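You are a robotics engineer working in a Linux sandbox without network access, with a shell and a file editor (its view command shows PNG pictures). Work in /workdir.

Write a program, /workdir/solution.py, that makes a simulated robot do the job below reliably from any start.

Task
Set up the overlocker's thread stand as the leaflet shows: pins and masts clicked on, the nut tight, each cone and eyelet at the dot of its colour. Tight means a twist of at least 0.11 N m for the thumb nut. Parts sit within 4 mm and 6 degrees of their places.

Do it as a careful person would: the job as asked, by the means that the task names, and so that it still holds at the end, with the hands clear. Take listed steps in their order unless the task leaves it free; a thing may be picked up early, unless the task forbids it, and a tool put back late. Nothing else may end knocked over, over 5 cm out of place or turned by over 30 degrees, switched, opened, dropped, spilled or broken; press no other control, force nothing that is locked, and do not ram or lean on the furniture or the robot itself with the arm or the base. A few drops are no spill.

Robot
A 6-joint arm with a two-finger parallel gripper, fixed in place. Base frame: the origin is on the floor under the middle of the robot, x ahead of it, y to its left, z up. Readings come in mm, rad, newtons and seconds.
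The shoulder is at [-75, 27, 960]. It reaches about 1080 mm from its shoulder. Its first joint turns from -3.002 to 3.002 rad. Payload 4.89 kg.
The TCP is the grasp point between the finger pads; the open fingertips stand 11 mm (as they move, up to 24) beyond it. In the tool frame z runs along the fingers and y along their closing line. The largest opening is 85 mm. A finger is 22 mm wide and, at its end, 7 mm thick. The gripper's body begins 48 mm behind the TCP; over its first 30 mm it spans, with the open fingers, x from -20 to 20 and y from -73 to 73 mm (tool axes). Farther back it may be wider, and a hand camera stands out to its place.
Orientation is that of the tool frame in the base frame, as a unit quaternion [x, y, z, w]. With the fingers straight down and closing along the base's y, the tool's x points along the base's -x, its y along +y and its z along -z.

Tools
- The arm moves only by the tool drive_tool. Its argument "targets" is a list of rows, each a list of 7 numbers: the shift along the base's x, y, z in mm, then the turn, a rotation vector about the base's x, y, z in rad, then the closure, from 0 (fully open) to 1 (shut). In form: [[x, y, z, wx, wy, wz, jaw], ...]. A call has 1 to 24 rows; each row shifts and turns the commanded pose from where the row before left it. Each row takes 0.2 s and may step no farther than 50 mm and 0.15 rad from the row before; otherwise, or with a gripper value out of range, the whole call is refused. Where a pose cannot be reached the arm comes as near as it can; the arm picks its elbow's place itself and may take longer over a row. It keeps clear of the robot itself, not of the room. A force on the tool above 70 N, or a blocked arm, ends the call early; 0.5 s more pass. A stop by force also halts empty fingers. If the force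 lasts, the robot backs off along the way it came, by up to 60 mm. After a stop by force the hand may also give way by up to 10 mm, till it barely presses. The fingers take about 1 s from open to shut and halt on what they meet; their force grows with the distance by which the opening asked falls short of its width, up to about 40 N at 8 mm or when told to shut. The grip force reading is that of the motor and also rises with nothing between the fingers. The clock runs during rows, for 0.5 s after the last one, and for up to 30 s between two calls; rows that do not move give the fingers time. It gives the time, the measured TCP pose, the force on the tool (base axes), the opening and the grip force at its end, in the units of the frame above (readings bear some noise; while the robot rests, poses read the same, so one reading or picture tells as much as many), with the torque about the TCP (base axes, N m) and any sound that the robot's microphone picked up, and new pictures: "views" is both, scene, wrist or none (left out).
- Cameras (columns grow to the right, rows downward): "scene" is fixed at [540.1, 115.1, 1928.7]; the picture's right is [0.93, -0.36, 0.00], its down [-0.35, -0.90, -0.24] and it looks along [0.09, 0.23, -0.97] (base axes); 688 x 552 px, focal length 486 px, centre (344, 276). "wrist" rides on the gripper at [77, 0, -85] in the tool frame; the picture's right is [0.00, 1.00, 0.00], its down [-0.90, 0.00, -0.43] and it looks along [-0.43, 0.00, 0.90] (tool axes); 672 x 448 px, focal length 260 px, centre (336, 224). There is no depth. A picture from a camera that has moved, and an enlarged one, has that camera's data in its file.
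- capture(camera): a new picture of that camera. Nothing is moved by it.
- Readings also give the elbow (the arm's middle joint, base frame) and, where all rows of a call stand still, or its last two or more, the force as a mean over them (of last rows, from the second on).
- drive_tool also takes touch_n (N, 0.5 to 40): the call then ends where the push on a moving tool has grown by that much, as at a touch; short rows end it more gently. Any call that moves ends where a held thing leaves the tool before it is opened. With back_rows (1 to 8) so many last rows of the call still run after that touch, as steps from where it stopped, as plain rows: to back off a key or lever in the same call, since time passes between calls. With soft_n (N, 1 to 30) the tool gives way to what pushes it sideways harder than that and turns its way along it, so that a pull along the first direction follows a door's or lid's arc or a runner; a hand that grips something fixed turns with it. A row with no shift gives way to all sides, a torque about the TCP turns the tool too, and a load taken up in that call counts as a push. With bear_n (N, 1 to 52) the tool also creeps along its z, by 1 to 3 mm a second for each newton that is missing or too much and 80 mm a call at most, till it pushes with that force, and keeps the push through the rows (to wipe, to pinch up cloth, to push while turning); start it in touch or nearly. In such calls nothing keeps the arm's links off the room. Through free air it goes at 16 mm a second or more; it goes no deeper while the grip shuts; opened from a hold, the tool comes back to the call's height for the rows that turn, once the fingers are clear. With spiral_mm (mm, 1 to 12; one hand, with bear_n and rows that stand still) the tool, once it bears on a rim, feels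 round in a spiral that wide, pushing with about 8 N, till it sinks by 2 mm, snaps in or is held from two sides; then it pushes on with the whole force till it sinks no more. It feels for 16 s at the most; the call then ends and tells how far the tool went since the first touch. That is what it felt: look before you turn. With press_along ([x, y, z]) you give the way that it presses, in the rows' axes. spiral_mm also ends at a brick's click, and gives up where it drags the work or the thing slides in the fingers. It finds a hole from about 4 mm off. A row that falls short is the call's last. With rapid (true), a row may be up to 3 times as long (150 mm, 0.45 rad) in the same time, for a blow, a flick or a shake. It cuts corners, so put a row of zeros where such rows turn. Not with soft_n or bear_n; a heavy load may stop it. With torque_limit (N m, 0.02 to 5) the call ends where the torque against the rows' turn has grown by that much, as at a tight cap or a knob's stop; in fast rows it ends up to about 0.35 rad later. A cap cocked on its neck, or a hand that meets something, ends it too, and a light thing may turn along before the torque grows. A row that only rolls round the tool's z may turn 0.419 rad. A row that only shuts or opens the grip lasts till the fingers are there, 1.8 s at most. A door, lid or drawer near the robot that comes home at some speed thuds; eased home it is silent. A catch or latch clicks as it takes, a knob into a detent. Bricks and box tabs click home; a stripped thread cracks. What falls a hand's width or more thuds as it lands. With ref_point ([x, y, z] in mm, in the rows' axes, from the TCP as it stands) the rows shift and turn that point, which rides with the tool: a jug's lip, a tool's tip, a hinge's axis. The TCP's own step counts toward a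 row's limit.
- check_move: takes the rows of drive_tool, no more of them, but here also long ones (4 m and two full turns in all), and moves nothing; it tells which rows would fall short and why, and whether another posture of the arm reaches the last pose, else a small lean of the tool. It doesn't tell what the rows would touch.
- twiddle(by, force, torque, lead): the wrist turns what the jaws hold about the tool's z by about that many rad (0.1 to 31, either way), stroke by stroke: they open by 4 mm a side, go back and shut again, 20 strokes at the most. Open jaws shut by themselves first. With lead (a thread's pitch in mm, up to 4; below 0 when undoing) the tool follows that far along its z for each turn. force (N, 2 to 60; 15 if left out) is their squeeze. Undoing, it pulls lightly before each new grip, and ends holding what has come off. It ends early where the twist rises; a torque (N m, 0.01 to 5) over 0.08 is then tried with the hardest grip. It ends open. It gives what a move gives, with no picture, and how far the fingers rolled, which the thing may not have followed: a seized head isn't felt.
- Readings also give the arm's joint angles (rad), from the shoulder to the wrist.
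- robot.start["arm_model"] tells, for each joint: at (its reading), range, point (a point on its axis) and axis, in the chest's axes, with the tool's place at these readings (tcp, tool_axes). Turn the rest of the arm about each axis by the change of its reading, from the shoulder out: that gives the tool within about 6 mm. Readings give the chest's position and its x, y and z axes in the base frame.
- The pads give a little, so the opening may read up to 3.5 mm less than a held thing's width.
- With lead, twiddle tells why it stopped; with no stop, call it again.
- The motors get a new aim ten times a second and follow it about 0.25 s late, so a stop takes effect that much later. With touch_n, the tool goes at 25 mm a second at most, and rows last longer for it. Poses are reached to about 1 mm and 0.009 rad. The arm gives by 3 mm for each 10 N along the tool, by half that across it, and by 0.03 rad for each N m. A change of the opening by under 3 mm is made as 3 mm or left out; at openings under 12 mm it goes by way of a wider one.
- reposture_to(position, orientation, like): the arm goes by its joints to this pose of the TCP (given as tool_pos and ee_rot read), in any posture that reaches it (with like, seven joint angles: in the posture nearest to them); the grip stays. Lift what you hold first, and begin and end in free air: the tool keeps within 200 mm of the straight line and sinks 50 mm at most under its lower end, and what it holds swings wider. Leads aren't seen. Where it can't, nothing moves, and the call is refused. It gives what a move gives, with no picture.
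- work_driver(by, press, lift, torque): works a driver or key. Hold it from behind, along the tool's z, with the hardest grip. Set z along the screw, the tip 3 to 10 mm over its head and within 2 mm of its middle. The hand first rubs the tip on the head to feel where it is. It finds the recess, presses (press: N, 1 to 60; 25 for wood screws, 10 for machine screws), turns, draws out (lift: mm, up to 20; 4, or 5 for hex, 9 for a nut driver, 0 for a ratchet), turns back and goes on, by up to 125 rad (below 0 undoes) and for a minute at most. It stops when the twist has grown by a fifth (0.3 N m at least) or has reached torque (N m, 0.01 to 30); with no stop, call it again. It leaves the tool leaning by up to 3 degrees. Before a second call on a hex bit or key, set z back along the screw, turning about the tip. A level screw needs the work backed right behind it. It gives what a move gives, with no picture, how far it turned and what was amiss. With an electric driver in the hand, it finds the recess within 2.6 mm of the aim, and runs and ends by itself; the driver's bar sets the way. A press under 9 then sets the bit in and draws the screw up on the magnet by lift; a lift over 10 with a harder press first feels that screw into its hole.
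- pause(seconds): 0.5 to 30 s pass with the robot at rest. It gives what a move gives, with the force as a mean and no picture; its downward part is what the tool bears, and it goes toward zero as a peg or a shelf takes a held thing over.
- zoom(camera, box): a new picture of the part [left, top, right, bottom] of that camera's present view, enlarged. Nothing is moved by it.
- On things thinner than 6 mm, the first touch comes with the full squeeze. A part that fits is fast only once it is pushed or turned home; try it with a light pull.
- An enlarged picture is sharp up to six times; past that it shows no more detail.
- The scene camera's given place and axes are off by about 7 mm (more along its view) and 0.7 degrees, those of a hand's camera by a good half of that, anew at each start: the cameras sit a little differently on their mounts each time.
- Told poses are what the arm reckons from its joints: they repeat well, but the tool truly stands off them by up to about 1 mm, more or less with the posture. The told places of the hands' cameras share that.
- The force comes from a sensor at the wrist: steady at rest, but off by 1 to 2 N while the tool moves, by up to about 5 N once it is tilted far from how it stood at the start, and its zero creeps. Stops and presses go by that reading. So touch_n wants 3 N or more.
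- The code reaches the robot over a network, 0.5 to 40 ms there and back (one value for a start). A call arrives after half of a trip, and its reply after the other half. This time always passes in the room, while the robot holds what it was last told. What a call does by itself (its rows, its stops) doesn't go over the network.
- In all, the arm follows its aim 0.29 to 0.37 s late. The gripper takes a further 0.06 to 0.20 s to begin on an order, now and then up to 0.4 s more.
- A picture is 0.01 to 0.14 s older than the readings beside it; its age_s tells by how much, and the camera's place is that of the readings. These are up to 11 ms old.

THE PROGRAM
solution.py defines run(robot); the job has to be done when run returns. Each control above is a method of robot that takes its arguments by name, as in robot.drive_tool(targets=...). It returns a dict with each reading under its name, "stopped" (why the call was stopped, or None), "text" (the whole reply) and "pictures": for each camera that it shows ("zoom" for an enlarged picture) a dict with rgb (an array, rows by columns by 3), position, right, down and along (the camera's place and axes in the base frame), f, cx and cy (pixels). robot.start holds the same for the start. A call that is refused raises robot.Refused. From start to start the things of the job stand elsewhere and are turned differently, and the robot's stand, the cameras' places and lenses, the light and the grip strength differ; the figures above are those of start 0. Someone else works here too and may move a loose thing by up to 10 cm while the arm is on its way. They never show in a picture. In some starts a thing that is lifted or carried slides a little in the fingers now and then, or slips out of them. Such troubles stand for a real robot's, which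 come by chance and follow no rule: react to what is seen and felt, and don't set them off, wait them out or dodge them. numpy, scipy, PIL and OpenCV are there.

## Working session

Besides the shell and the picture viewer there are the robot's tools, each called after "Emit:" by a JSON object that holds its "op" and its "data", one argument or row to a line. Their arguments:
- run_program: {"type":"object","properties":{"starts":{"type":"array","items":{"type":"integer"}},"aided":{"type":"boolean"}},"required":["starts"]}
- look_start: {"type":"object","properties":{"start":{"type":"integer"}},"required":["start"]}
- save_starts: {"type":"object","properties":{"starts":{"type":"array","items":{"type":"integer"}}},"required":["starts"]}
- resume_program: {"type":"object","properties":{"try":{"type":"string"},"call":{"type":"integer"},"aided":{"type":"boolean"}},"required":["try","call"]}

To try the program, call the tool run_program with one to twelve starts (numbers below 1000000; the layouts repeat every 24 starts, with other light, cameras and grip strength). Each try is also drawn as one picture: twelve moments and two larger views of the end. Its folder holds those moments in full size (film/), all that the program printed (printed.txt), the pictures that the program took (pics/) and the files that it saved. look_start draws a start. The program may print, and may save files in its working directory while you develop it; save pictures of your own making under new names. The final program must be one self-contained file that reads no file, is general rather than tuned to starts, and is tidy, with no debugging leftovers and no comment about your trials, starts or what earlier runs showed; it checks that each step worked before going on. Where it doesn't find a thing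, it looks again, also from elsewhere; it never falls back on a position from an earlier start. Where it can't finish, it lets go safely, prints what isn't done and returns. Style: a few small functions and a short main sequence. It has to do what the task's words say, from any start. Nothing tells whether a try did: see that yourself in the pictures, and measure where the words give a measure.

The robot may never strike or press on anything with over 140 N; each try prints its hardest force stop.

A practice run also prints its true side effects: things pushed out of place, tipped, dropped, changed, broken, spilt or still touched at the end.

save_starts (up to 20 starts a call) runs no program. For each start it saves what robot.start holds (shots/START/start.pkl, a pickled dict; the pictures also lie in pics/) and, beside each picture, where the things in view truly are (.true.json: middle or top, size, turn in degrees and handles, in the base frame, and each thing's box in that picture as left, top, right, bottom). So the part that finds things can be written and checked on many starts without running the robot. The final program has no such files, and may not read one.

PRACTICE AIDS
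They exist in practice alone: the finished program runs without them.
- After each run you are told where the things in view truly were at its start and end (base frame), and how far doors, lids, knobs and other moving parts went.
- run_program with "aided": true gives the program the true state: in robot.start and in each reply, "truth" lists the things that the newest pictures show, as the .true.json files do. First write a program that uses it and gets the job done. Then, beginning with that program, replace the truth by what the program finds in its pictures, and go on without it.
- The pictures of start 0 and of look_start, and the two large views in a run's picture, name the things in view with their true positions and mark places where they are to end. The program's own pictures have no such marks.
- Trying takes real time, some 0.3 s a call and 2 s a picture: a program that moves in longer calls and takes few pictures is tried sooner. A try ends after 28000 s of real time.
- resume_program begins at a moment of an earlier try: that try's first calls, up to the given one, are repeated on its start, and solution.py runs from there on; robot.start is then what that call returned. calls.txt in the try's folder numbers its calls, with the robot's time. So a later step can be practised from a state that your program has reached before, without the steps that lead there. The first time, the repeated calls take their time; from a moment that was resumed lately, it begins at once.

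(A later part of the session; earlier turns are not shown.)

```bash
cd /workdir && cat src/c_room.py src/d_plan.py src/e_arm.py
```

```text
class Room:
    """What is known of the table and of the things on it."""

    def __init__(self, scene):
        height, width = scene.rgb.shape[:2]
        middle = colour_features(scene.rgb[height // 4:-height // 4, width // 4:-width // 4], 2)
        self.wood = np.median(middle, (0, 1))
        self.level = USUAL_TABLE_HEIGHT
        self.centre = scene.cast(scene.pose[:3, 3] + scene.pose[:3, 2], self.level)
        self.scene_fix = np.eye(4)
        self.clutter = self.spots = np.zeros((0, 3))
        self.insets = np.zeros(0)   # how far each spot is from the table's edge
        self.base = Thing(BASE)
        self.things = [Thing(seat.part) for step in LEAFLET for seat in step]

    @property
    def known(self):
        return [thing for thing in [self.base] + self.things if thing.pose is not None]

    @property
    def loose(self):
        return [thing for thing in self.things if thing.pose is not None and not thing.seat]

    def seat_pose(self, seat):
        return self.base.pose @ frame(seat.place)

    def is_filled(self, seat):
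        return any(thing.seat is seat for thing in self.things)

    def move_base(self, pose):
        self.base.pose = pose
        for thing in self.things:
            if thing.seat:
                thing.pose = self.seat_pose(thing.seat)

    def off_plate(self, points):
        """How far these points are from the base's plate, seen from above."""
        local = (points - self.base.pose[:3, 3]) @ self.base.pose[:3, :2]
        return norm(np.maximum(abs(local) - BASE.boxes[0, 1, :2], 0))

    def level_at(self, point):
        return self.level + PLATE * (self.off_plate(point) == 0)

    def peril(self, places):
        """How bad a fall from these places would be; a thing should end neither on the stand nor off the table."""
        height = np.maximum(places[..., 2] - self.level, 0)
        scatter = 40 + 0.7 * height
        distance, nearest = cKDTree(self.spots[:, :2]).query(places[..., :2])
        to_edge = np.minimum(self.insets[nearest] - distance, FARTHEST - norm((places - SHOULDER)[..., :2]))
        return height / 50 + 4 * np.exp(-self.off_plate(places) / scatter) + 8 * np.exp(-to_edge / scatter)

    def ground(self, view):
        reach = min(1.5 * (view.pose[2, 3] - self.level) + 220, 1000)
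        centre = self.centre if reach == 1000 else view.pose[:3, 3]
        return Ground(view, self.level, centre - reach, centre + reach, self.wood)

    def find_base(self, ground):
        """Keeps the base's pose where the picture bears it out, else looks for it anew."""
        if self.base.pose is not None:
            score, pose = ground.follow(BASE, self.base.pose, 3)
            if score > RECOGNISED - 0.1 and norm(apply(pose, BASE.points) - self.base.points).max() < 12:
                return
        score, pose = max(ground.search(BASE, lambda point: self.level), key=lambda t: t[0], default=(0, None))
        if score > RECOGNISED:
            self.move_base(locate(ground.view, BASE, pose, pose, [4, 4, 0, 0, 0, 0.03])[0])
        elif self.base.pose is None:
            raise Setback("the base is not in sight")

    def recognise(self, ground):
        """Brings the things that a picture shows up to date, and looks for those that are lost."""
        if ground.share_seen(self.base) > 0.8:
            self.find_base(ground)
        for thing in sorted(self.known, key=lambda thing: (thing is not self.base, -thing.points[:, 2].max())):
            if thing is not self.base and not thing.seat and ground.share_seen(thing) > 0.85:
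                score, pose = ground.follow(thing.part, thing.pose, 6)
                print(f"   follow {thing.part.name} {score:.2f} {pose[:2, 3] - thing.pose[:2, 3]}") if score < .68 else 0  #DEV
                thing.pose = pose if score > RECOGNISED else thing.pose if score > GONE else None
            if thing.pose is not None:
                ground.explain(thing)
        for kinds in (CONES.values(), [BAR, HOLDER], [MAST, EXTENSION, NUT], [PIN]):
            lost = [thing for thing in self.things if thing.pose is None and thing.part in kinds]
            found = [(score, pose, part) for part in kinds if any(thing.part is part for thing in lost)
                     for score, pose in ground.search(part, self.level_at)]
            for _, pose, part in sorted(found, key=lambda t: -t[0] - t[2].radius / 400):
                thing = next((thing for thing in lost if thing.part is part and thing.pose is None), None)
                if thing and ground.share_seen(Thing(part, pose)) > 0.6 and ground.match(part, pose, 3)[0] > RECOGNISED:
                    thing.pose = pose
                    print(f"   found {part.name} {_:.2f} {thing.middle} {pose[2, 2]:.1f}")  #DEV
                    ground.explain(thing)

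    def map_table(self, ground):
        """Notes the free spots of the table, and as clutter all that borders it but its front edge."""
        bare = np.uint8(ground.wood | ground.mask([shape for thing in self.known for shape in thing.shapes], 12))
        bare = cv2.morphologyEx(bare, cv2.MORPH_OPEN, np.ones((5, 5)))
        border = max(cv2.findContours(bare, cv2.RETR_EXTERNAL, cv2.CHAIN_APPROX_NONE)[0], key=cv2.contourArea)
        top, hull = np.zeros_like(bare), np.zeros_like(bare)
        cv2.fillPoly(top, [border], 1)
        fill(hull, border[:, 0])
        rim = ground.place(border[::9, 0])
        inward = rim + 45 * unit((SHOULDER - rim) * [1, 1, 0])
        rim = rim[sample(hull, ground.cells(inward)[None])[0] > 0]
        self.clutter = (rim[:, None] + np.arange(10, CLUTTER_HEIGHT, 25)[:, None] * UP).reshape(-1, 3)
        insets = cv2.distanceTransform(top, cv2.DIST_L2, 5)[::14, ::14] * ground.CELL
        self.spots, self.insets = ground.place(np.argwhere(insets > 75)[:, ::-1] * 14), insets[insets > 75]


# ---------------------------------------------------------------- planning

TIP_GAP, TIGHT, ROOMY = 1.8, 3.0, 25.0   # gaps: of fingertips over the table, the least elsewhere, on the way
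STRADDLE, RELEASE = 18.0, 12.0           # how much wider than a thing the fingers are before and after holding it
MOST_LEAN = 75.0                         # degrees from straight down
MESH, SPAN = 32.0, 9                     # of the lattice on which ways are found: its spacing, and cells to each side
HOVER = 16.0                             # how far over its seat a part is looked at


def gap(pose, boxes, points, rounded=False):
    """The distance, up to ROOMY, between a cloud of points and boxes, or cylinders, that ride on a pose."""
    local = pose[:3, :3].T @ points.T - (pose[:3, 3] @ pose[:3, :3])[:, None]
    if rounded:
        local[0], local[1] = np.sqrt(local[0] ** 2 + local[1] ** 2), 0
    low, high = boxes[:, 0, :, None], boxes[:, 1, :, None]
    local = local[:, ((local > low.min(0) - ROOMY) & (local < high.max(0) + ROOMY)).all(0)]
    outside = np.maximum(np.maximum(low - local, local - high), 0)
    return np.sqrt((outside ** 2).sum(1).min(initial=ROOMY ** 2))


def posture_cost(joints):
    """Grows with the tool's lean and toward the ends of the joints' travel; infinite beyond them."""
    lean = np.arccos(np.clip(-skeleton(joints)[-1][..., 2, 2], -1, 1)) / DEG
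    margin = np.minimum(joints - JOINT_LOW, JOINT_HIGH - joints)
    cost = lean ** 2 / 80 + (np.maximum(0.3 - margin, 0) * [0, 0, 90, 30, 30, 20]).sum(-1) + abs(joints[..., 5])
    return np.where((margin > 0).all(-1), cost, np.inf)


def cheapest(costs, surcharge):
    """The least total and its index; the costly surcharge is only worked out where it can matter."""
    best = np.inf, None
    for index in np.argsort(costs):
        if costs[index] >= best[0]:
            break
        best = min(best, (costs[index] + surcharge(index), index), key=lambda t: t[0])
    return best


class Obstacles:
    """The clutter and the things that the arm has to stay clear of."""

    def __init__(self, room, without=None):
        self.room, self.level = room, room.level
        self.points = np.concatenate([room.clutter, [[0, 0, 0]]] + [t.points for t in room.known if t is not without])
        self.tree = cKDTree(self.points)
        self.above = cache(lambda floor: self.points[self.points[:, 2] > floor + 0.5])

    def clearance(self, joints, opening, floor=None, load=None):
        """The least gap round the arm, its hand and its load; the fingertips may come down to a floor."""
        bend, first, second, third, tool = skeleton(joints)
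        limbs = np.linspace([bend, first, second, third], [first, second, third, tool[:3, 3] - 115 * tool[:3, 2]], 16)
        limb_gaps = np.minimum(self.tree.query(limbs, distance_upper_bound=80)[0], limbs[..., 2] - self.level)
        boxes = hand_boxes(opening)
        corners = apply(tool, box_corners(boxes))
        heights = corners[..., 2].min(1) - (floor or self.level)
        if floor:
            fingers = boxes[:, 1, 2] > 0
            heights[fingers] = np.where(heights[fingers] > 1, ROOMY, 0)
        gaps = [(limb_gaps - [50, 48, 45, 40]).min(), heights.min(), segment_distance(corners, bend, first).min() - 42,
                gap(tool, boxes, self.above(round(floor or self.level, 1)))]
        if load:
            part, pose = load[0], tool @ load[1]
            gaps += [gap(pose, part.boxes, self.points, rounded=not part.sides),
                     apply(pose, part.points)[:, 2].min() - self.level]
        return min(gaps)

    def crowding(self, tool, openings, rise, floor):
        """The cost of working at a pose that the tool comes straight down to from rise above."""
        joints = joints_for(raised(tool, np.linspace(0, rise, int(rise / 22) + 2)))
        if np.isinf(posture_cost(joints)).any():
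            return np.inf
        least = 15.0
        for step, opening in [(joints[0], openings[0])] + [(step, openings[1]) for step in joints]:
            least = min(least, self.clearance(step, opening, floor))
            if least < TIGHT:
                return np.inf
        return (15 - least) ** 2 / 3

    def lattice(self, start, goal, load):
        """Postures beside, above and below the direct way: their joints, points of the hand, and a toll per mm."""
        probes = np.array([[0, 0, 24], [95, 0, -100], [0, 70, -50], [0, -70, -50], [0, 0, -HAND]])
        if load:
            probes = np.r_[probes, apply(load[1], box_corners(load[0].boxes).reshape(-1, 3)[:8])]
        fine = apply(skeleton(np.linspace(start, goal, 30))[-1], probes)
        direct = skeleton(np.linspace(start, goal, int(norm(np.diff(fine, axis=0)).max(1).sum() / MESH) + 2))[-1]
        heading = (direct[-1] - direct[0])[:3, 3] * [1, 1, 0]
        aside = unit(cross(UP, heading) if norm(heading) > 60 else (direct[0, :3, 3] - SHOULDER) * [1, 1, 0])
        span = np.arange(-SPAN, SPAN + 1) * MESH
        tools = frame(span[:, None, None] * aside + span[:, None] * UP) @ direct[:, None, None]
        joints, points = joints_for(tools), apply(tools, probes)
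        lowest = points[..., 2].min(-1)
        if load:
            below = apply(tools @ load[1], load[0].middle)[..., 0, :]
            below[..., 2] = lowest
            toll = 1 + self.room.peril(below)
        else:
            toll = 1 + np.maximum(self.level + 140 - lowest, 0) / 50
        low, high = np.min([JOINT_LOW, start, goal], 0) - 0.01, np.max([JOINT_HIGH, start, goal], 0) + 0.01
        toll[((joints < low) | (joints > high)).any(-1) | (lowest < self.level - 10)] = np.inf
        return joints, points, toll

    def route(self, start, goal, opening, load=None):
        """Joint angles along the cheapest clear way from start to goal; a load is kept low and out of peril."""
        joints, points, toll = self.lattice(start, goal, load)
        first, last = (0, SPAN, SPAN), (len(joints) - 1, SPAN, SPAN)
        to_go = 1.5 * norm(points - points[last]).max(-1)
        room_at = cache(lambda node: self.clearance(joints[node], opening, load=load))
        frontier, parents = [(0.0, 0.0, first, first, 0.0)], {}
        while last not in parents:
            if not frontier:
                raise Setback("the arm finds no clear way")
            _, cost, node, parent, unchecked = heappop(frontier)
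            if node in parents:
                continue
            if unchecked:
                least = room_at(node)
                if least > 1 and least + room_at(parent) < unchecked:
                    stops = np.linspace(joints[parent], joints[node], int(unchecked / max(least, 8)) + 2)[1:-1]
                    least = min([least] + [self.clearance(stop, opening, load=load) for stop in stops])
                if least > 1:
                    cost += unchecked * ((ROOMY - least) / 5) ** 2
                    heappush(frontier, (cost + to_go[node], cost, node, parent, 0.0))
                continue
            parents[node] = parent
            near = np.array(list(product((0, 1), (-1, 0, 1), (-1, 0, 1)))) + node
            near = tuple(near[((near >= 0) & (near < toll.shape)).all(1)].T)
            lengths = norm(points[near] - points[node]).max(-1) + 1
            totals = np.where(abs(joints[near] - joints[node]).max(-1) < 0.8, cost + lengths * toll[near], np.inf)
            for other, total, length in zip(zip(*near), totals, lengths):
                if total < np.inf and other not in parents:
                    heappush(frontier, (total + to_go[other], total, other, node, length))
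        nodes = [last]
        while nodes[-1] != first:
            nodes.append(parents[nodes[-1]])
        print(f"   route {len(nodes)} nodes of {len(parents)} least {min(map(room_at, nodes)):.0f} lows {np.int32([points[n][:, 2].min() - self.level for n in nodes[::-2]])}") if load else 0  #DEV
        return np.concatenate([np.linspace(joints[a], joints[b], 7)[1:] for a, b in pairwise(nodes[::-1])])

    def passages(self, tool, entries, opening, load):
        """The least gap and the joint angles along each entry that the arm can follow to a pose."""
        for entry in entries:
            leg = joints_for(entry @ tool)
            if np.isfinite(posture_cost(leg)).all():
                least = min(self.clearance(joints, opening, load=load) for joints in leg[::3])
                if least > TIGHT:
                    yield least, leg


def entries_to(room, seat):
    """Motions that bring a part to a covered seat: from the front, along the row, or swung round the shoulder."""
    if not seat.covered:
        return []
    x, left_to_go = seat.place[0], np.linspace(1, 0, 40)
    shifts = np.array([[0, -75, 20], [0, -40, 20], [195 - x, 0, 0], [-195 - x, 0, 0]]) @ room.base.pose[:3, :3].T
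    here = (room.seat_pose(seat)[:3, 3] - SHOULDER) * [1, 1, 0]
    swings = np.arcsin(cross(unit(here), unit(here + shifts[2:]))[:, 2])
    return ([frame(np.outer(left_to_go, shift)) for shift in shifts]
            + [frame(SHOULDER) @ turn(UP, left_to_go * swing) @ frame(-SHOULDER) for swing in swings])


def viewpoints(target, leans, distances):
    """Tool poses from which the hand's camera has the target in plain sight, past the fingers."""
    sight = unit(np.array([-0.18, 0, 1]))
    return np.array([frame(target) @ turn(UP, yaw * DEG) @ turn(EY, (180 + lean) * DEG)
                     @ frame(-CAMERA[:3, 3] - distance * sight)
                     for yaw, lean, distance in product(range(0, 360, 20), leans, distances)])


@dataclass
class Move:
    """How a thing is taken and where it is put."""
    cost: float
    pick: np.ndarray      # the tool's pose as it takes the thing
    grasp: np.ndarray     # the tool's pose in the thing's frame
    width: float
    askew: float          # how much wider the thing may be for not lying square to the fingers
    goal: np.ndarray = None
    seat: Seat = None


@dataclass
class Goals:
    """Poses in which a thing may be put, each with a cost."""
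    poses: np.ndarray
    costs: np.ndarray
    ceiling: float = 0.0  # the height from which the thing has to come straight down
    lean: float = MOST_LEAN
    entries: list = ()


def rise_over(tool, opening, points):
    """How far the tool has to go up for its fingertips to be above these points."""
    return points[:, 2].max() - apply(tool, box_corners(hand_boxes(opening)))[..., 2].min() + 14


def grasps(thing, skews, rolls):
    """Ways to take a thing off the table, with the hand square to it but for a skew and a roll in degrees."""
    part, floor = thing.part, thing.points[:, 2].min()
    sides = turn(UP, np.array([0, np.pi])) if part.sides == 1 else [np.eye(4)]
    poses = [pose for pose in thing.pose @ part.spins() if abs(pose[2, 1]) < 0.12]
    for (rank, (height, width)), side, pose, skew, roll in product(enumerate(part.grips), sides, poses, skews, rolls):
        station, askew = frame([0, 0, height]) @ side, 0.5 * (abs(skew) + abs(roll))
        pivot, tip = frame((pose @ station)[:3, 3]), fingertip(width)
        squared = pivot @ turn(UP, skew * DEG) @ inv(pivot) @ pose @ turn(UP, roll * DEG)
        depth = pivot[2, 3] - floor - TIP_GAP - np.sin(abs(roll) * DEG) * ((width + askew + STRADDLE) / 2 + 7)
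        for pitched in station @ turn(EY, np.arange(0, 360, 5) * DEG):
            up = (squared @ pitched)[2, :3]
            if up[2] < -np.cos(MOST_LEAN * DEG) and depth > 3:
                centre, lowest = np.array([0, 0, tip - 16]), np.array([-11 * np.clip(6 * up[0], -1, 1), 0, tip])
                grasp = pitched @ frame(max(1 - depth / dot(centre - lowest, up), 0) * (centre - lowest) - centre)
                yield Move(6 * rank + 5 * askew, squared @ grasp, grasp, width, askew)


def best_goal(obstacles, part, grasp, width, goals):
    """The cost and the pose of the goal to which a part, so grasped, is best brought."""
    tools = goals.poses @ grasp
    costs = goals.costs + posture_cost(joints_for(tools))
    costs[(tools[:, 2, 2] > -np.cos((goals.lean + 1) * DEG)) | (abs(tools[:, 2, 1]) > 0.12)] = np.inf

    def crowding(k):
        points = apply(goals.poses[k], part.points)
        rise = max(rise_over(tools[k], width, points), goals.ceiling - goals.poses[k, 2, 3], HOVER)
        cost = obstacles.crowding(tools[k], (width, width + RELEASE), rise, points[:, 2].min())
        if goals.entries and np.isfinite(cost):
            hover = raised(tools[k], goals.ceiling - goals.poses[k, 2, 3])
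            if not any(least > 8 for least, _ in obstacles.passages(hover, goals.entries, width, (part, inv(grasp)))):
                return np.inf
        return cost

    cost, k = cheapest(costs, crowding)
    return cost, None if k is None else goals.poses[k]


def plan_move(room, thing, goals, skews=(0,), rolls=(0,)):
    """The best way to take a thing to one of the goals, or None."""
    part, obstacles, points = thing.part, Obstacles(room, without=thing), thing.points
    moves, endings = list(grasps(thing, skews, rolls)), {}

    def ending(move):
        key = move.grasp.round(1).tobytes()
        if key not in endings:
            fits = all(gap(move.grasp, hand_boxes(move.width + spare), part.points) > 1 for spare in (5, STRADDLE))
            endings[key] = best_goal(obstacles, part, move.grasp, move.width, goals) if fits else (np.inf, None)
        return endings[key]

    def surcharge(k):
        move = moves[k]
        opening = move.width + move.askew + STRADDLE
        if gap(move.pick, hand_boxes(opening), points) < 1:
            return np.inf
        rise = rise_over(move.pick, opening, points)
        cost = obstacles.crowding(move.pick, (move.width, opening), rise, points[:, 2].min())
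        return cost if np.isinf(cost) else cost + ending(move)[0]

    picks = np.array([move.pick for move in moves]).reshape(-1, 4, 4)
    cost, k = cheapest([move.cost for move in moves] + posture_cost(joints_for(picks)), surcharge)
    return None if k is None else replace(moves[k], cost=cost, goal=ending(moves[k])[1])


def free_spots(room, thing, tilt):
    """Goals at which a thing can rest with room round it and within easy reach."""
    rest = thing.part.resting(tilt, 0)
    spots = room.spots * [1, 1, 0] + room.level * UP
    spare = cKDTree(Obstacles(room, without=thing).points[:, :2]).query(spots[:, :2])[0]
    spare -= norm(apply(rest, thing.part.points)[:, :2]).max()
    costs = (norm(spots - thing.middle) / 20 + np.maximum(75 - spare, 0) + 6 * room.peril(spots + 50 * UP)
             + np.maximum(abs(norm((spots - SHOULDER)[:, :2]) - 620) - 90, 0) / 4)
    costs[spare < 25] = np.inf
    if tilt == thing.tilt and tilt % 180 == 0:
        costs[norm((spots - thing.middle)[:, :2]) < 40] = np.inf
    chosen = []
    while len(chosen) < 8 and np.isfinite(costs.min()):
        chosen.append((spots[costs.argmin()], costs.min()))
        costs[norm(spots - chosen[-1][0]) < 60] = np.inf
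    if not chosen:
        raise Setback("the table has no free spot")
    sides = turn(UP, np.array([0, np.pi] if tilt % 180 else [0.0]))
    turns = (turn(UP, np.arange(0, 360, 20) * DEG)[:, None] @ rest @ sides).reshape(-1, 4, 4)
    return Goals(np.concatenate([frame(spot) @ turns for spot, _ in chosen]),
                 np.repeat([cost for _, cost in chosen], len(turns)))


def places_to_lay(room, thing):
    """Goals at which a thing lies so that a leaning hand has room to stand it up from there."""
    goals, obstacles = free_spots(room, thing, thing.part.rests[1]), Obstacles(room, without=thing)
    for k, pose in enumerate(goals.poses):
        heading = np.arctan2(pose[1, 2], pose[0, 2])
        tool = frame(apply(pose, thing.part.middle)[0] + 22 * UP) @ turn(UP, heading) @ turn(EY, 230 * DEG)
        joints = joints_for(tool)
        roomy = np.isfinite(posture_cost(joints)) and obstacles.clearance(joints, 40, room.level) > 12
        goals.costs[k] += 140 if roomy else np.inf
    return goals


def seat_goals(room, seat):
    """Goals for a part on its seat, each way round that it fits."""
    part, home = seat.part, room.seat_pose(seat)
    poses = np.concatenate([raised(home, slide) @ part.spins() for slide in part.slides])
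    return Goals(poses, 4 * (poses[:, 2, 3] - home[2, 3]), home[2, 3] + part.depth + HOVER, part.lean,
                 entries_to(room, seat))


def plan(room, thing, seat):
    """The next move of a thing: to its seat, else upright within easy reach, else to lie where it can be stood up."""
    move = thing.upright and plan_move(room, thing, seat_goals(room, seat))
    if move:
        return replace(move, seat=seat)
    move = plan_move(room, thing, free_spots(room, thing, 0))
    if (not move or move.cost > 160) and not thing.upright:
        goals = places_to_lay(room, thing)
        moves = filter(None, [move, plan_move(room, thing, goals)])
        move = min(moves, key=lambda move: move.cost, default=None)
        move = move or plan_move(room, thing, goals, (0, -12, 12, -24, 24), (0, -10, 10, -20, 20))
    return move and replace(move, cost=move.cost + 200)


# ---------------------------------------------------------------- the arm

STILL = [np.zeros(6)]
GIVE = 0.38   # mm that the arm yields for each N


def rolls(angle, rate):
    """Rows that turn an upright tool clockwise, by no more than rate each."""
    count = int(abs(angle) / rate) + 1
    return [np.r_[0, 0, 0, -angle / count * UP]] * count


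class Arm:
    """The robot's controls, in terms of poses."""

    def __init__(self, robot):
        self.robot, self.reading = robot, robot.start
        self.opening = FULL_OPENING   # as asked for
        self.mount = np.eye(4)        # from the hand camera's told pose to its true one
        self.stopped, self.sounds = None, ""

    @property
    def pose(self):
        return frame(self.reading["tool_pos"], Rotation.from_quat(self.reading["ee_rot"]).as_matrix())

    @property
    def joints(self):
        return np.delete(self.reading["joint angles"], 2)

    @property
    def width(self):
        return max(self.reading["gripper_width"], 0)

    def call(self, control, **arguments):
        self.reading = getattr(self.robot, control)(**arguments)
        self.sounds += str(self.reading.get("heard", ""))
        self.stopped = self.reading["stopped"] or ("out of reach" if "out of reach" in self.reading["text"] else None)
        return self.stopped

    def drive(self, rows, **options):
        """Runs rows of shifts and turns; returns why they were stopped, if they were."""
        targets = [[*map(float, row), 1 - self.opening / FULL_OPENING] for row in rows]
        for first in range(0, len(targets), 24):
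            stopped = self.call("drive_tool", targets=targets[first:first + 24], **options)
            if stopped:
                return stopped
        return None

    def move(self, *poses, **options):
        """Goes through poses in straight lines; returns why it was stopped, if it was."""
        rows = []
        for step in (between(a, b) for a, b in pairwise([self.pose, *poses])):
            count = int(max(norm(step[:3]) / 49, norm(step[3:]) / 0.148)) + 1
            rows += [step / count] * count
        return self.drive(rows + STILL * ("touch_n" not in options), **options)

    def follow(self, path, strides):
        """Goes along a path of joint angles, in rows of about the given lengths."""
        poses = [self.pose]
        tools = skeleton(path)[-1]
        for (pose, after), stride in zip(pairwise(tools), strides):
            step = between(poses[-1], after)
            if norm(step[:3]) > stride or norm(step[3:]) > stride / 325:
                poses.append(pose)
        if self.move(*poses[1:], tools[-1]):
            raise Setback(f"the arm stopped short ({self.stopped})")
        if abs(self.joints - path[-1]).max() > 0.25:
            raise Setback("the arm did not get where it was sent")

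    def settle(self, goal):
        """Moves to a pose and takes out what it can of the error that remains."""
        for _ in range(3):
            if self.move(goal):
                raise Setback(f"the arm stopped short ({self.stopped})")
            if norm(between(self.pose, goal) * [1, 1, 0.3, 70, 70, 70]) < 0.7:
                return

    def press(self, force, **options):
        """Pushes straight down with a force, then eases off again."""
        before = self.reading
        self.drive(STILL * 6, bear_n=force, press_along=[0, 0, -1], **options)
        print(f"      bear {self.reading['tool_pos']} {self.reading['ft_force']} {self.reading['ft_torque']} {self.stopped}")  #DEV
        self.ease(before)

    def ease(self, before):
        """Takes off the push that has built up since an earlier reading."""
        push = max(self.reading["ft_force"][2] - before["ft_force"][2], 0)
        self.drive([np.r_[GIVE * push * UP, 0, 0, 0]] + STILL)

    def grip(self, opening):
        self.opening = float(np.clip(opening, 0, FULL_OPENING))
        self.drive(STILL * 3)

    def hand_view(self):
        """A picture from the hand, and the tool's pose as it was taken."""
        view = View.of(self.robot.capture(camera="wrist")["pictures"]["wrist"])
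        tool = view.pose @ inv(CAMERA)
        view.pose = view.pose @ self.mount
        return view.without(apply(tool, box_corners(hand_boxes(self.width)))), tool

    def scene_view(self, fix, sharp):
        """A picture from the fixed camera; a sharp one is pieced together from four enlargements."""
        view = View.of(self.robot.capture(camera="scene")["pictures"]["scene"])
        if sharp:
            height, width = view.hidden.shape
            rgb = np.float32(cv2.resize(view.rgb, None, fx=2, fy=2))
            for x, y in product((0, width // 2), (0, height // 2)):
                tile = self.robot.zoom(camera="scene", box=[x, y, x + width // 2, y + height // 2])
                tile = cv2.resize(tile["pictures"]["zoom"]["rgb"], (width, height))
                window = rgb[2 * y:2 * y + height, 2 * x:2 * x + width]
                window[:] = tile * (blurred(window, 8) + 4) / (blurred(tile, 8) + 4)
            view = View(rgb, np.zeros(rgb.shape[:2], np.uint8), view.pose, 2 * view.f, 2 * view.centre + 0.5)
        view.pose = fix @ view.pose
        *limbs, tool = skeleton(self.joints)
        ends = [SHOULDER, *limbs, tool[:3, 3]]
        cube = box_corners(np.array([[[-55] * 3, [55] * 3]]))[0]
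        return view.without([np.r_[a + cube, b + cube] for a, b in pairwise(ends)])
```

```bash
cd /workdir && cat src/f_job.py
```

```text
# ---------------------------------------------------------------- the job

THREAD, PITCH = 6.0, 1.0          # the length and pitch of the thread that the nut runs down
NUT_PRESS, NUT_TWIST = 16.0, 0.19  # N and N m; tight is 0.11 N m and over
OVERRUN = 4.0                      # how far past its seat a part is sent, so as to feel it
MOST_MOVES, MOST_SETBACKS = 16, 6  # for one seat; setbacks in a row
STROKE = 2.75                      # the wrist's roll to either side


def dots_in(view, base):
    """The middles of the base's dots that a view shows whole: in the base's frame, and in pixels."""
    pose = locate(view, BASE, base, base, [12, 12, 10, 0, 0, 0.03])[0]
    found = []
    for mark in BASE.marks:
        _, normals, _, weights = matches = edge_matches(view, Part("dot", [], [mark]), pose, 3)
        if len(normals) > 15 and norm(normals.mean(0)) < 0.25:
            shift = np.linalg.lstsq(np.c_[normals * weights[:, None], weights], misfit(view, pose, matches))[0][:2]
            middle = mark.corners.mean(0)
            found.append(np.r_[middle, view.project(apply(pose, middle))[0] - shift])
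    return np.reshape(found, (-1, 5))


def fit_camera(views, base):
    """The hand camera's error on its mount and the base's pose, from views of the base's dots."""
    def unpack(values):
        return twist(values[:6]), frame(values[6:9]) @ base @ turn(UP, values[9])

    def errors(values):
        mount, pose = unpack(values)
        return np.concatenate([replace(view, pose=view.pose @ mount).project(apply(pose, seen[:, :3])) - seen[:, 3:]
                               for view, seen in zip(views, dots)])

    def residuals(values):
        return np.r_[errors(values).ravel(), values[:6] / [30, 30, 30, 0.06, 0.06, 0.06]]

    dots = [dots_in(view, base) for view in views]
    values = least_squares(residuals, np.zeros(10), x_scale="jac").x
    values = least_squares(residuals, values, loss="cauchy", f_scale=0.3, x_scale="jac").x
    print("   camera", values[:3], values[3:6] / DEG, "base", unpack(values)[1][:3, 3], np.sort(norm(errors(values)))[::-3])  #DEV
    if (norm(errors(values)) < 0.6).sum() < 15:
        raise Setback("the views of the base do not agree")
    return unpack(values)


class Job:
    """The steps of the work, each with the check that it worked."""

    def __init__(self, robot):
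        self.arm = Arm(robot)
        self.room = Room(View.of(robot.start["pictures"]["scene"]))
        self.has_bearings = False
        self.held = None        # the thing in the hand
        self.hold = None        # its pose in the tool frame
        self.held_width = 0.0

    # ------------------------------------------------------------ getting about

    def travel_to_joints(self, joints, then=(), margin=0.0):
        """Goes to a posture, and then on along a given path; the less room there is, the slower."""
        arm, obstacles = self.arm, Obstacles(self.room, self.held)
        obstacles.level += margin
        load, opening = ((self.held.part, self.hold), arm.width) if self.held else (None, arm.opening)
        path = np.array([*obstacles.route(arm.joints, joints, opening, load), *then])
        gaps = minimum_filter1d([obstacles.clearance(stop, opening, load=load) for stop in path], 9)
        arm.follow(path, np.clip(2 * gaps, 10, 32 if load else 48))

    def travel(self, tool):
        joints = joints_for(tool)
        if np.isinf(posture_cost(joints)):
            raise Setback("a place is out of reach")
        self.travel_to_joints(joints)

    def park(self, side=1):
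        """Folds the arm away, to one side of the table."""
        x, y, _ = self.room.centre - SHOULDER
        swivel = np.clip(np.arctan2(y, x) + 1.2 * side - 0.3, JOINT_LOW[0], JOINT_HIGH[0])
        self.travel_to_joints(np.array([swivel, -0.08, 2.03, 1.95, np.pi / 2, 0]))

    def look_at(self, target):
        """Takes the hand's camera to a view of a point and returns that view."""
        poses = viewpoints(target, (0, 20, -20, 40, -40), (210, 260, 330))
        joints, obstacles = joints_for(poses), Obstacles(self.room)
        costs = posture_cost(joints) + abs(joints - self.arm.joints) @ [0, 0, 0, 3, 3, 3]
        costs += norm((poses @ CAMERA)[:, :3, 3] - target) / 6
        _, k = cheapest(costs, lambda k: 0 if obstacles.clearance(joints[k], FULL_OPENING) > ROOMY - 1 else np.inf)
        if k is None:
            raise Setback("a place cannot be looked at")
        self.travel_to_joints(joints[k])
        return self.arm.hand_view()[0]

    # ------------------------------------------------------------ finding things

    def get_bearings(self):
        """Finds the base, and on it sets both cameras right and measures the table's height."""
        room = self.room
        self.park()
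        room.base.pose, room.scene_fix, self.arm.mount = None, np.eye(4), np.eye(4)
        ground = room.ground(self.arm.scene_view(room.scene_fix, sharp=False))
        room.find_base(ground)
        room.map_table(ground)
        rough = room.base.pose
        views = [self.calibration_view(joints) for joints in self.calibration_postures()]
        score, pose = max(room.ground(views[0]).search(BASE, lambda point: room.level), key=lambda t: t[0],
                          default=(0, rough))
        self.arm.mount, room.base.pose = fit_camera(views, pose)
        room.scene_fix, room.level = room.base.pose @ inv(rough), room.base.pose[2, 3]
        self.park()
        ground = room.ground(self.arm.scene_view(room.scene_fix, sharp=True))
        if ground.match(BASE, room.base.pose, 4)[0] < RECOGNISED:
            raise Setback("the base has moved")
        room.recognise(ground)
        room.map_table(ground)
        self.has_bearings = True

    def calibration_postures(self):
        """Postures, well above all loose things, that show the base's dots from as many sides as can be."""
        room = self.room
        poses = viewpoints(apply(room.base.pose, np.array([0, DOT_Y / 2, PLATE]))[0], (0, 22, -22), (280, 330))
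        joints, obstacles = joints_for(poses), Obstacles(room)
        fit = [k for k in np.flatnonzero(posture_cost(joints) < 25)
               if poses[k, 2, 3] > room.level + 185 and obstacles.clearance(joints[k], FULL_OPENING) > ROOMY - 1]
        if len(fit) < 6:
            raise Setback("the base cannot be looked at")
        chosen = [min(fit, key=lambda k: posture_cost(joints[k]))]
        while len(chosen) < 6:
            chosen.append(max(fit, key=lambda k: norm((joints[chosen] - joints[k]) * [0, 1, 1, 3, 3, 1]).min()))
        return joints[chosen[:1] + sorted(chosen[1:], key=lambda k: joints[k, 5])]

    def calibration_view(self, joints):
        self.travel_to_joints(joints, margin=120)
        return self.arm.hand_view()[0]

    def survey(self, side=1):
        """Looks over the whole table with the fixed camera."""
        self.park(side)
        self.room.recognise(self.room.ground(self.arm.scene_view(self.room.scene_fix, sharp=True)))

    def search_for(self, part):
        """Looks, from the fixed camera and then from the hand, until a loose part of this kind is found."""
        room = self.room
        self.survey(side=-1)
        lookouts = [spot for spot in room.spots if norm((spot - SHOULDER)[:2]) < 980]
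        while not any(thing.part is part for thing in room.loose):
            if not lookouts:
                raise Setback(f"no {part.name} is to be seen")
            spot = min(lookouts, key=lambda spot: norm(spot - room.base.middle))
            lookouts = [other for other in lookouts if norm(other - spot) > 220]
            with suppress(Setback):
                room.recognise(room.ground(self.look_at(spot)))

    def measure(self, view, thing, spread):
        """Fits a thing's outline to a view, without what stands in front of it; returns pose and score."""
        depth = view.local(thing.middle)[2] + 10
        others = [other for other in self.room.known if other not in (thing, self.room.base)
                  and (thing.part is BASE or view.local(other.middle)[2] < depth)]
        view = view.without([shape for other in others for shape in other.shapes])
        return locate(view, thing.part, thing.pose, frame(thing.middle), spread)

    def examine(self, thing):
        """Measures a loose thing from near by, and its neighbours with it."""
        for _ in range(3):
            expected = thing.middle
            view = self.look_at(expected)
            self.room.recognise(self.room.ground(view))
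            if thing.pose is None:
                raise Setback(f"the {thing.part.name} is not where it was")
            if norm(thing.middle - expected) < 40:
                turns = thing.part.sides or not thing.upright
                thing.pose, score = self.measure(view, thing, [4, 4, 0, 0, 0, 0.1 * bool(turns)])
                print(f"   examine {thing.part.name} {score:.2f} {thing.middle} moved {thing.middle - expected} {TRUTH(thing)}")  #DEV
                if score > 0.4:
                    return
        raise Setback(f"the {thing.part.name} cannot be made out")

    def confirm(self, thing, view, least):
        """Makes sure, by a view, that a thing is where it is thought to be."""
        pose, score = self.measure(view, thing, [6, 6, 0, 0, 0, 0])
        print(f"   confirm {thing.part.name} {score:.2f} {between(thing.pose, pose)[:2]} {TRUTH(thing)}")  #DEV
        if score < least or norm(between(thing.pose, pose)) > 4:
            raise Setback(f"the {thing.part.name} is not where it should be")

    def measure_base(self, view):
        pose, score = self.measure(view, self.room.base, [5, 5, 0, 0, 0, 0.03])
        print(f"   base {score:.2f} {between(self.room.base.pose, pose)[[0, 1, 5]] * [1, 1, 1 / DEG]}")  #DEV
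        if score < 0.55:
            raise Setback("the base is not where it was")
        self.room.move_base(pose)

    def measure_hold(self, view, tool):
        """Sees how far the upright thing in the hand has slid down between the fingers."""
        thing = self.held
        expected = tool @ self.hold
        thing.pose, score = locate(view, thing.part, expected, np.eye(4), [0, 0, 14, 0, 0, 0])
        print(f"   hold {score:.2f} slide {thing.pose[2, 3] - expected[2, 3]:.1f} {TRUTH(thing)}")  #DEV
        if score < 0.4:
            raise Setback(f"the {thing.part.name} does not sit in the hand as it should")
        self.hold = inv(tool) @ thing.pose

    # ------------------------------------------------------------ handling things

    def take(self, thing, move):
        """Grips a thing and lifts it off the table."""
        arm = self.arm
        arm.grip(move.width + move.askew + STRADDLE)
        self.travel(raised(move.pick, rise_over(move.pick, arm.opening, thing.points)))
        self.confirm(thing, arm.hand_view()[0], 0.3)
        if arm.move(move.pick, touch_n=6) and arm.pose[2, 3] > move.pick[2, 3] + 2.5:
            raise Setback(f"the fingers met something on the way to the {thing.part.name}")
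        arm.grip(0)
        slip = between(move.pick, arm.pose)
        print(f"   grip {arm.width} slip {slip[:3]} {slip[3:] / DEG} force {arm.reading['ft_force']}")  #DEV
        if not -4.5 < arm.width - move.width < 4.5 + move.askew:
            raise Setback(f"the fingers did not get the {thing.part.name}")
        slip = np.r_[slip[:3] @ move.pick[:3, :3], slip[3:] @ move.pick[:3, :3]] * [1, 0, 1, 0, 1, 0]
        self.held, self.hold, self.held_width = thing, inv(move.grasp @ twist(slip)), arm.width
        if arm.move(raised(arm.pose, 30)):
            raise Setback(f"the {thing.part.name} did not come off the table")
        self.check_hold()

    def still_holds(self):
        return self.held is not None and self.arm.width > self.held_width - 4

    def check_hold(self):
        if not self.still_holds():
            raise Setback(f"the {self.held.part.name} slipped out of the fingers")

    def let_go(self, way_out=None):
        """Opens the fingers and takes them up and away from the thing."""
        arm, thing = self.arm, self.held
        thing.pose, self.held = arm.pose @ self.hold, None
        arm.grip(arm.width + RELEASE)
        arm.move(raised(arm.pose, rise_over(arm.pose, arm.opening, thing.points)), touch_n=8)
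        self.back_out(way_out)
        if Obstacles(self.room).clearance(arm.joints, FULL_OPENING) > 8:
            arm.grip(FULL_OPENING)

    def set_down(self, goal):
        """Puts the thing in the hand on the table."""
        arm, thing = self.arm, self.held
        tool = goal @ inv(self.hold)
        self.travel(raised(tool, 25))
        if not arm.move(raised(tool, -15), touch_n=3):
            raise Setback(f"the {thing.part.name} did not come down on the table")
        print(f"   down {between(tool, arm.pose)[:3]}")  #DEV
        self.check_hold()
        self.let_go()
        thing.pose = frame((thing.pose - goal)[:3, 3] * [1, 1, 0]) @ goal

    def approach(self, seat, hover):
        """Carries the part to a tool pose over its seat; returns the path that leads back out from there, if any."""
        if not seat.covered:
            return self.travel(hover)
        load = (seat.part, self.hold)
        passages = list(Obstacles(self.room, self.held).passages(hover, entries_to(self.room, seat), self.arm.width, load))
        if not passages:
            raise Setback("the arm finds no clear way in")
        _, leg = max(passages, key=lambda passage: min(passage[0], 12))
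        self.travel_to_joints(leg[0], then=leg)
        return leg[::-1]

    def back_out(self, path):
        if path is not None:
            self.arm.move(skeleton(path[0])[-1])
            self.arm.follow(path, np.full(len(path), 30))

    def put_on(self, seat, goal):
        """Brings the part in the hand home on its seat and lets go of it."""
        arm, room, thing, part = self.arm, self.room, self.held, seat.part
        offset = inv(room.seat_pose(seat)) @ goal
        drop = part.depth - offset[2, 3]
        way_out = self.approach(seat, raised(goal, drop + HOVER) @ inv(self.hold))
        for attempt in range(3):
            self.check_hold()
            view, tool = arm.hand_view()
            self.measure_hold(view, tool)
            self.measure_base(view)
            home = room.seat_pose(seat) @ offset @ inv(self.hold)
            arm.settle(raised(home, drop + 6))
            short = THREAD if part is NUT else OVERRUN if offset[2, 3] > 1 else 0
            if self.push_home(part, raised(home, short), feel=attempt > 0):
                thing.fast = part is not NUT or self.tighten(home)
                self.let_go(way_out)
                thing.seat, thing.pose = seat, room.seat_pose(seat)
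                return self.check_seated(thing)
            self.check_hold()
            arm.move(raised(home, drop + HOVER))
        self.back_out(way_out)
        raise Setback(f"the {part.name} did not go home")

    def push_home(self, part, home, feel):
        """Lowers the part and pushes it, straight or feeling round for the hole; tells if it is home."""
        def is_home():
            return "snap" in arm.sounds if part.clicks else arm.pose[2, 3] < home[2, 3] + 2.5

        arm = self.arm
        arm.sounds = ""
        for _ in range(3):
            arm.move(raised(home, -OVERRUN), touch_n=4)
            touch = arm.pose[2, 3]
            print(f"   touch {between(home, arm.pose)[:3]} {arm.reading['ft_force']} {arm.reading['ft_torque']}")  #DEV
            if self.still_holds() and (part.clicks or not is_home()):
                arm.press(part.push, **{"spiral_mm": 3} if feel else {})
                print(f"   pressed {between(home, arm.pose)[:3]} {arm.reading['ft_force']} {arm.sounds}")  #DEV
            if is_home() or arm.pose[2, 3] > touch - 3 or not self.still_holds():
                break
        return self.still_holds() and is_home()

    def tighten(self, home):
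        """Screws the nut down, stroke by stroke, until it is tight."""
        arm = self.arm
        arm.sounds, left = "", 2 * np.pi * THREAD / PITCH
        for _ in range(14):
            start = arm.joints[5]
            if self.stroke(left - 2 * np.pi * 2 / PITCH):
                if "pop" in arm.sounds:
                    arm.press(MAST.push)
                return left < np.pi * THREAD / PITCH
            left -= arm.joints[5] - start
            arm.grip(self.held_width + RELEASE)
            height = home[2, 3] + 4 + max(left, 0) * PITCH / (2 * np.pi)
            arm.move(frame([*home[:2, 3], height], arm.pose[:3, :3]))
            arm.drive(rolls(-STROKE - arm.joints[5], 0.4) + STILL)
            arm.settle(frame([*home[:2, 3], height], arm.pose[:3, :3]))
            arm.grip(0)
            if not self.still_holds():
                break
        return False

    def stroke(self, free):
        """Turns the nut, fast for the first free rad, pressing so that the masts stay clicked; tells if it is tight."""
        arm = self.arm
        slack, start, twist_felt = arm.reading, arm.joints[5], 0.0
        arm.drive(STILL * 3, bear_n=NUT_PRESS)
        for _ in range(30):
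            arm.drive(rolls(0.06, 0.03), bear_n=NUT_PRESS)
            twist_felt = arm.reading["ft_torque"][2] - slack["ft_torque"][2]
            ahead = STROKE - arm.joints[5]
            print(f"      roll {arm.joints[5]:.2f} z {arm.pose[2, 3]} twist {twist_felt:.2f} {arm.reading['ft_force']} {arm.width} {arm.sounds}")  #DEV
            if twist_felt > NUT_TWIST or ahead < 0.15:
                break
            if twist_felt < 0.06:
                rate = 0.35 if start + free > STROKE else 0.12
                arm.drive(rolls(ahead - 0.1, rate), bear_n=NUT_PRESS, torque_limit=0.07)
        arm.ease(slack)
        return twist_felt > NUT_TWIST

    def check_seated(self, thing):
        """Sees that a part has stayed on its seat; if not, it counts as lost."""
        view = self.look_at(thing.middle)
        self.measure_base(view)
        try:
            self.confirm(thing, view, 0.5)
        except Setback:
            thing.seat = thing.pose = None
            raise

    # ------------------------------------------------------------ the leaflet's steps

    def advance(self, seat):
        """Takes a part one move toward a seat: on to it, or to a better place, or its neighbour out of the way."""
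        def effort(thing):
            move = plan(room, thing, seat)
            return 300 * thing.setbacks + (move.cost if move else 1000)

        room = self.room
        loose = [thing for thing in room.loose if thing.part is seat.part]
        if not loose:
            return self.search_for(seat.part)
        thing = min(loose, key=effort) if len(loose) > 1 else loose[0]
        thing.setbacks += 1
        self.examine(thing)
        move = plan(room, thing, seat)
        if not move:
            return self.make_room(thing)
        print(f"   plan {thing.part.name} cost {move.cost:.0f} w {move.width} askew {move.askew} up {move.goal[2, 2]:.0f} lean {np.degrees(np.arccos(-move.pick[2, 2])):.0f}->{np.degrees(np.arccos(-(move.goal @ move.grasp)[2, 2])):.0f} q {joints_for(move.pick)} -> {joints_for(move.goal @ move.grasp)}")  #DEV
        self.take(thing, move)
        if move.seat:
            self.put_on(move.seat, move.goal)
        else:
            self.set_down(move.goal)
        thing.setbacks -= 1

    def make_room(self, thing):
        """Moves the nearest neighbour that can be taken away from a thing that cannot."""
        room, near = self.room, cKDTree(thing.points)
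        gaps = {other: near.query(other.points)[0].min() for other in room.loose if other is not thing}
        for other in sorted((other for other in gaps if gaps[other] < 90), key=gaps.get):
            self.examine(other)
            move = plan_move(room, other, free_spots(room, other, other.tilt))
            if move:
                self.take(other, move)
                return self.set_down(move.goal)
        raise Setback(f"there is no way to take the {thing.part.name}")

    def put_aside(self):
        """Sets the thing in the hand down on a free spot, in any way that it will rest."""
        arm, room, thing = self.arm, self.room, self.held
        arm.move(raised(arm.pose, 40), touch_n=10)
        thing.pose = arm.pose @ self.hold
        for tilt in thing.part.rests:
            goal = best_goal(Obstacles(room, thing), thing.part, inv(self.hold), arm.width, free_spots(room, thing, tilt))[1]
            if goal is not None:
                return self.set_down(goal)
        raise Setback(f"there is no place for the {thing.part.name}")

    def free_hand(self):
        """Gets the hand empty and up from the table."""
        arm = self.arm
        if self.still_holds():
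            with suppress(Setback):
                return self.put_aside()
        if self.still_holds():
            arm.move(raised(arm.pose, self.room.level + 15 - arm.pose[2, 3]), touch_n=3)
            self.let_go()
        elif self.held:
            self.held.pose, self.held = None, None
        arm.grip(max(arm.width + RELEASE, arm.opening))
        arm.move(raised(arm.pose, 60), touch_n=10)

    def persist(self, action, is_done):
        """Repeats an action until its aim is reached, starting afresh after each setback; tells if it was."""
        setbacks = 0
        for _ in range(MOST_MOVES):
            if is_done() or setbacks == MOST_SETBACKS:
                break
            try:
                if setbacks:
                    self.free_hand()
                    if self.has_bearings:
                        self.survey()
                CHECKPOINT(self)  #DEV
                action()
                setbacks = 0
            except (Setback, self.arm.robot.Refused) as setback:
                print(f"Setback: {setback}.")
                SETBACK(self)  #DEV
                setbacks += 1
        return is_done()

    def complete(self, step):
        """Fills the seats of one step of the leaflet, the farthest first; tells if all are filled."""
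        room = self.room
        outward = (room.base.pose[:3, 3] - SHOULDER) @ room.base.pose[:3, 0]
        return all(self.persist(partial(self.advance, seat), partial(room.is_filled, seat))
                   for seat in sorted(step, key=lambda seat: -seat.place[0] * outward))

    def withdraw(self):
        """Takes the arm, with its hand empty, away from the stand."""
        for _ in range(3):
            with suppress(Setback, self.arm.robot.Refused):
                if self.held:
                    self.free_hand()
                return self.park()
            self.arm.move(raised(self.arm.pose, 60), touch_n=10)

    def report(self):
        undone = [f"{seat.part.name} not on" for step in LEAFLET for seat in step if not self.room.is_filled(seat)]
        undone += [f"{thing.part.name} not tight" for thing in self.room.things if thing.seat and not thing.fast]
        print(f"Not done: {', '.join(undone)}." if undone else "The thread stand is set up.")


def run(robot):
    job = Job(robot)
    if RESTORE(job) or job.persist(job.get_bearings, lambda: job.has_bearings):
        for step in LEAFLET:
            if not job.complete(step):
                break
    job.withdraw()
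    job.report()
```

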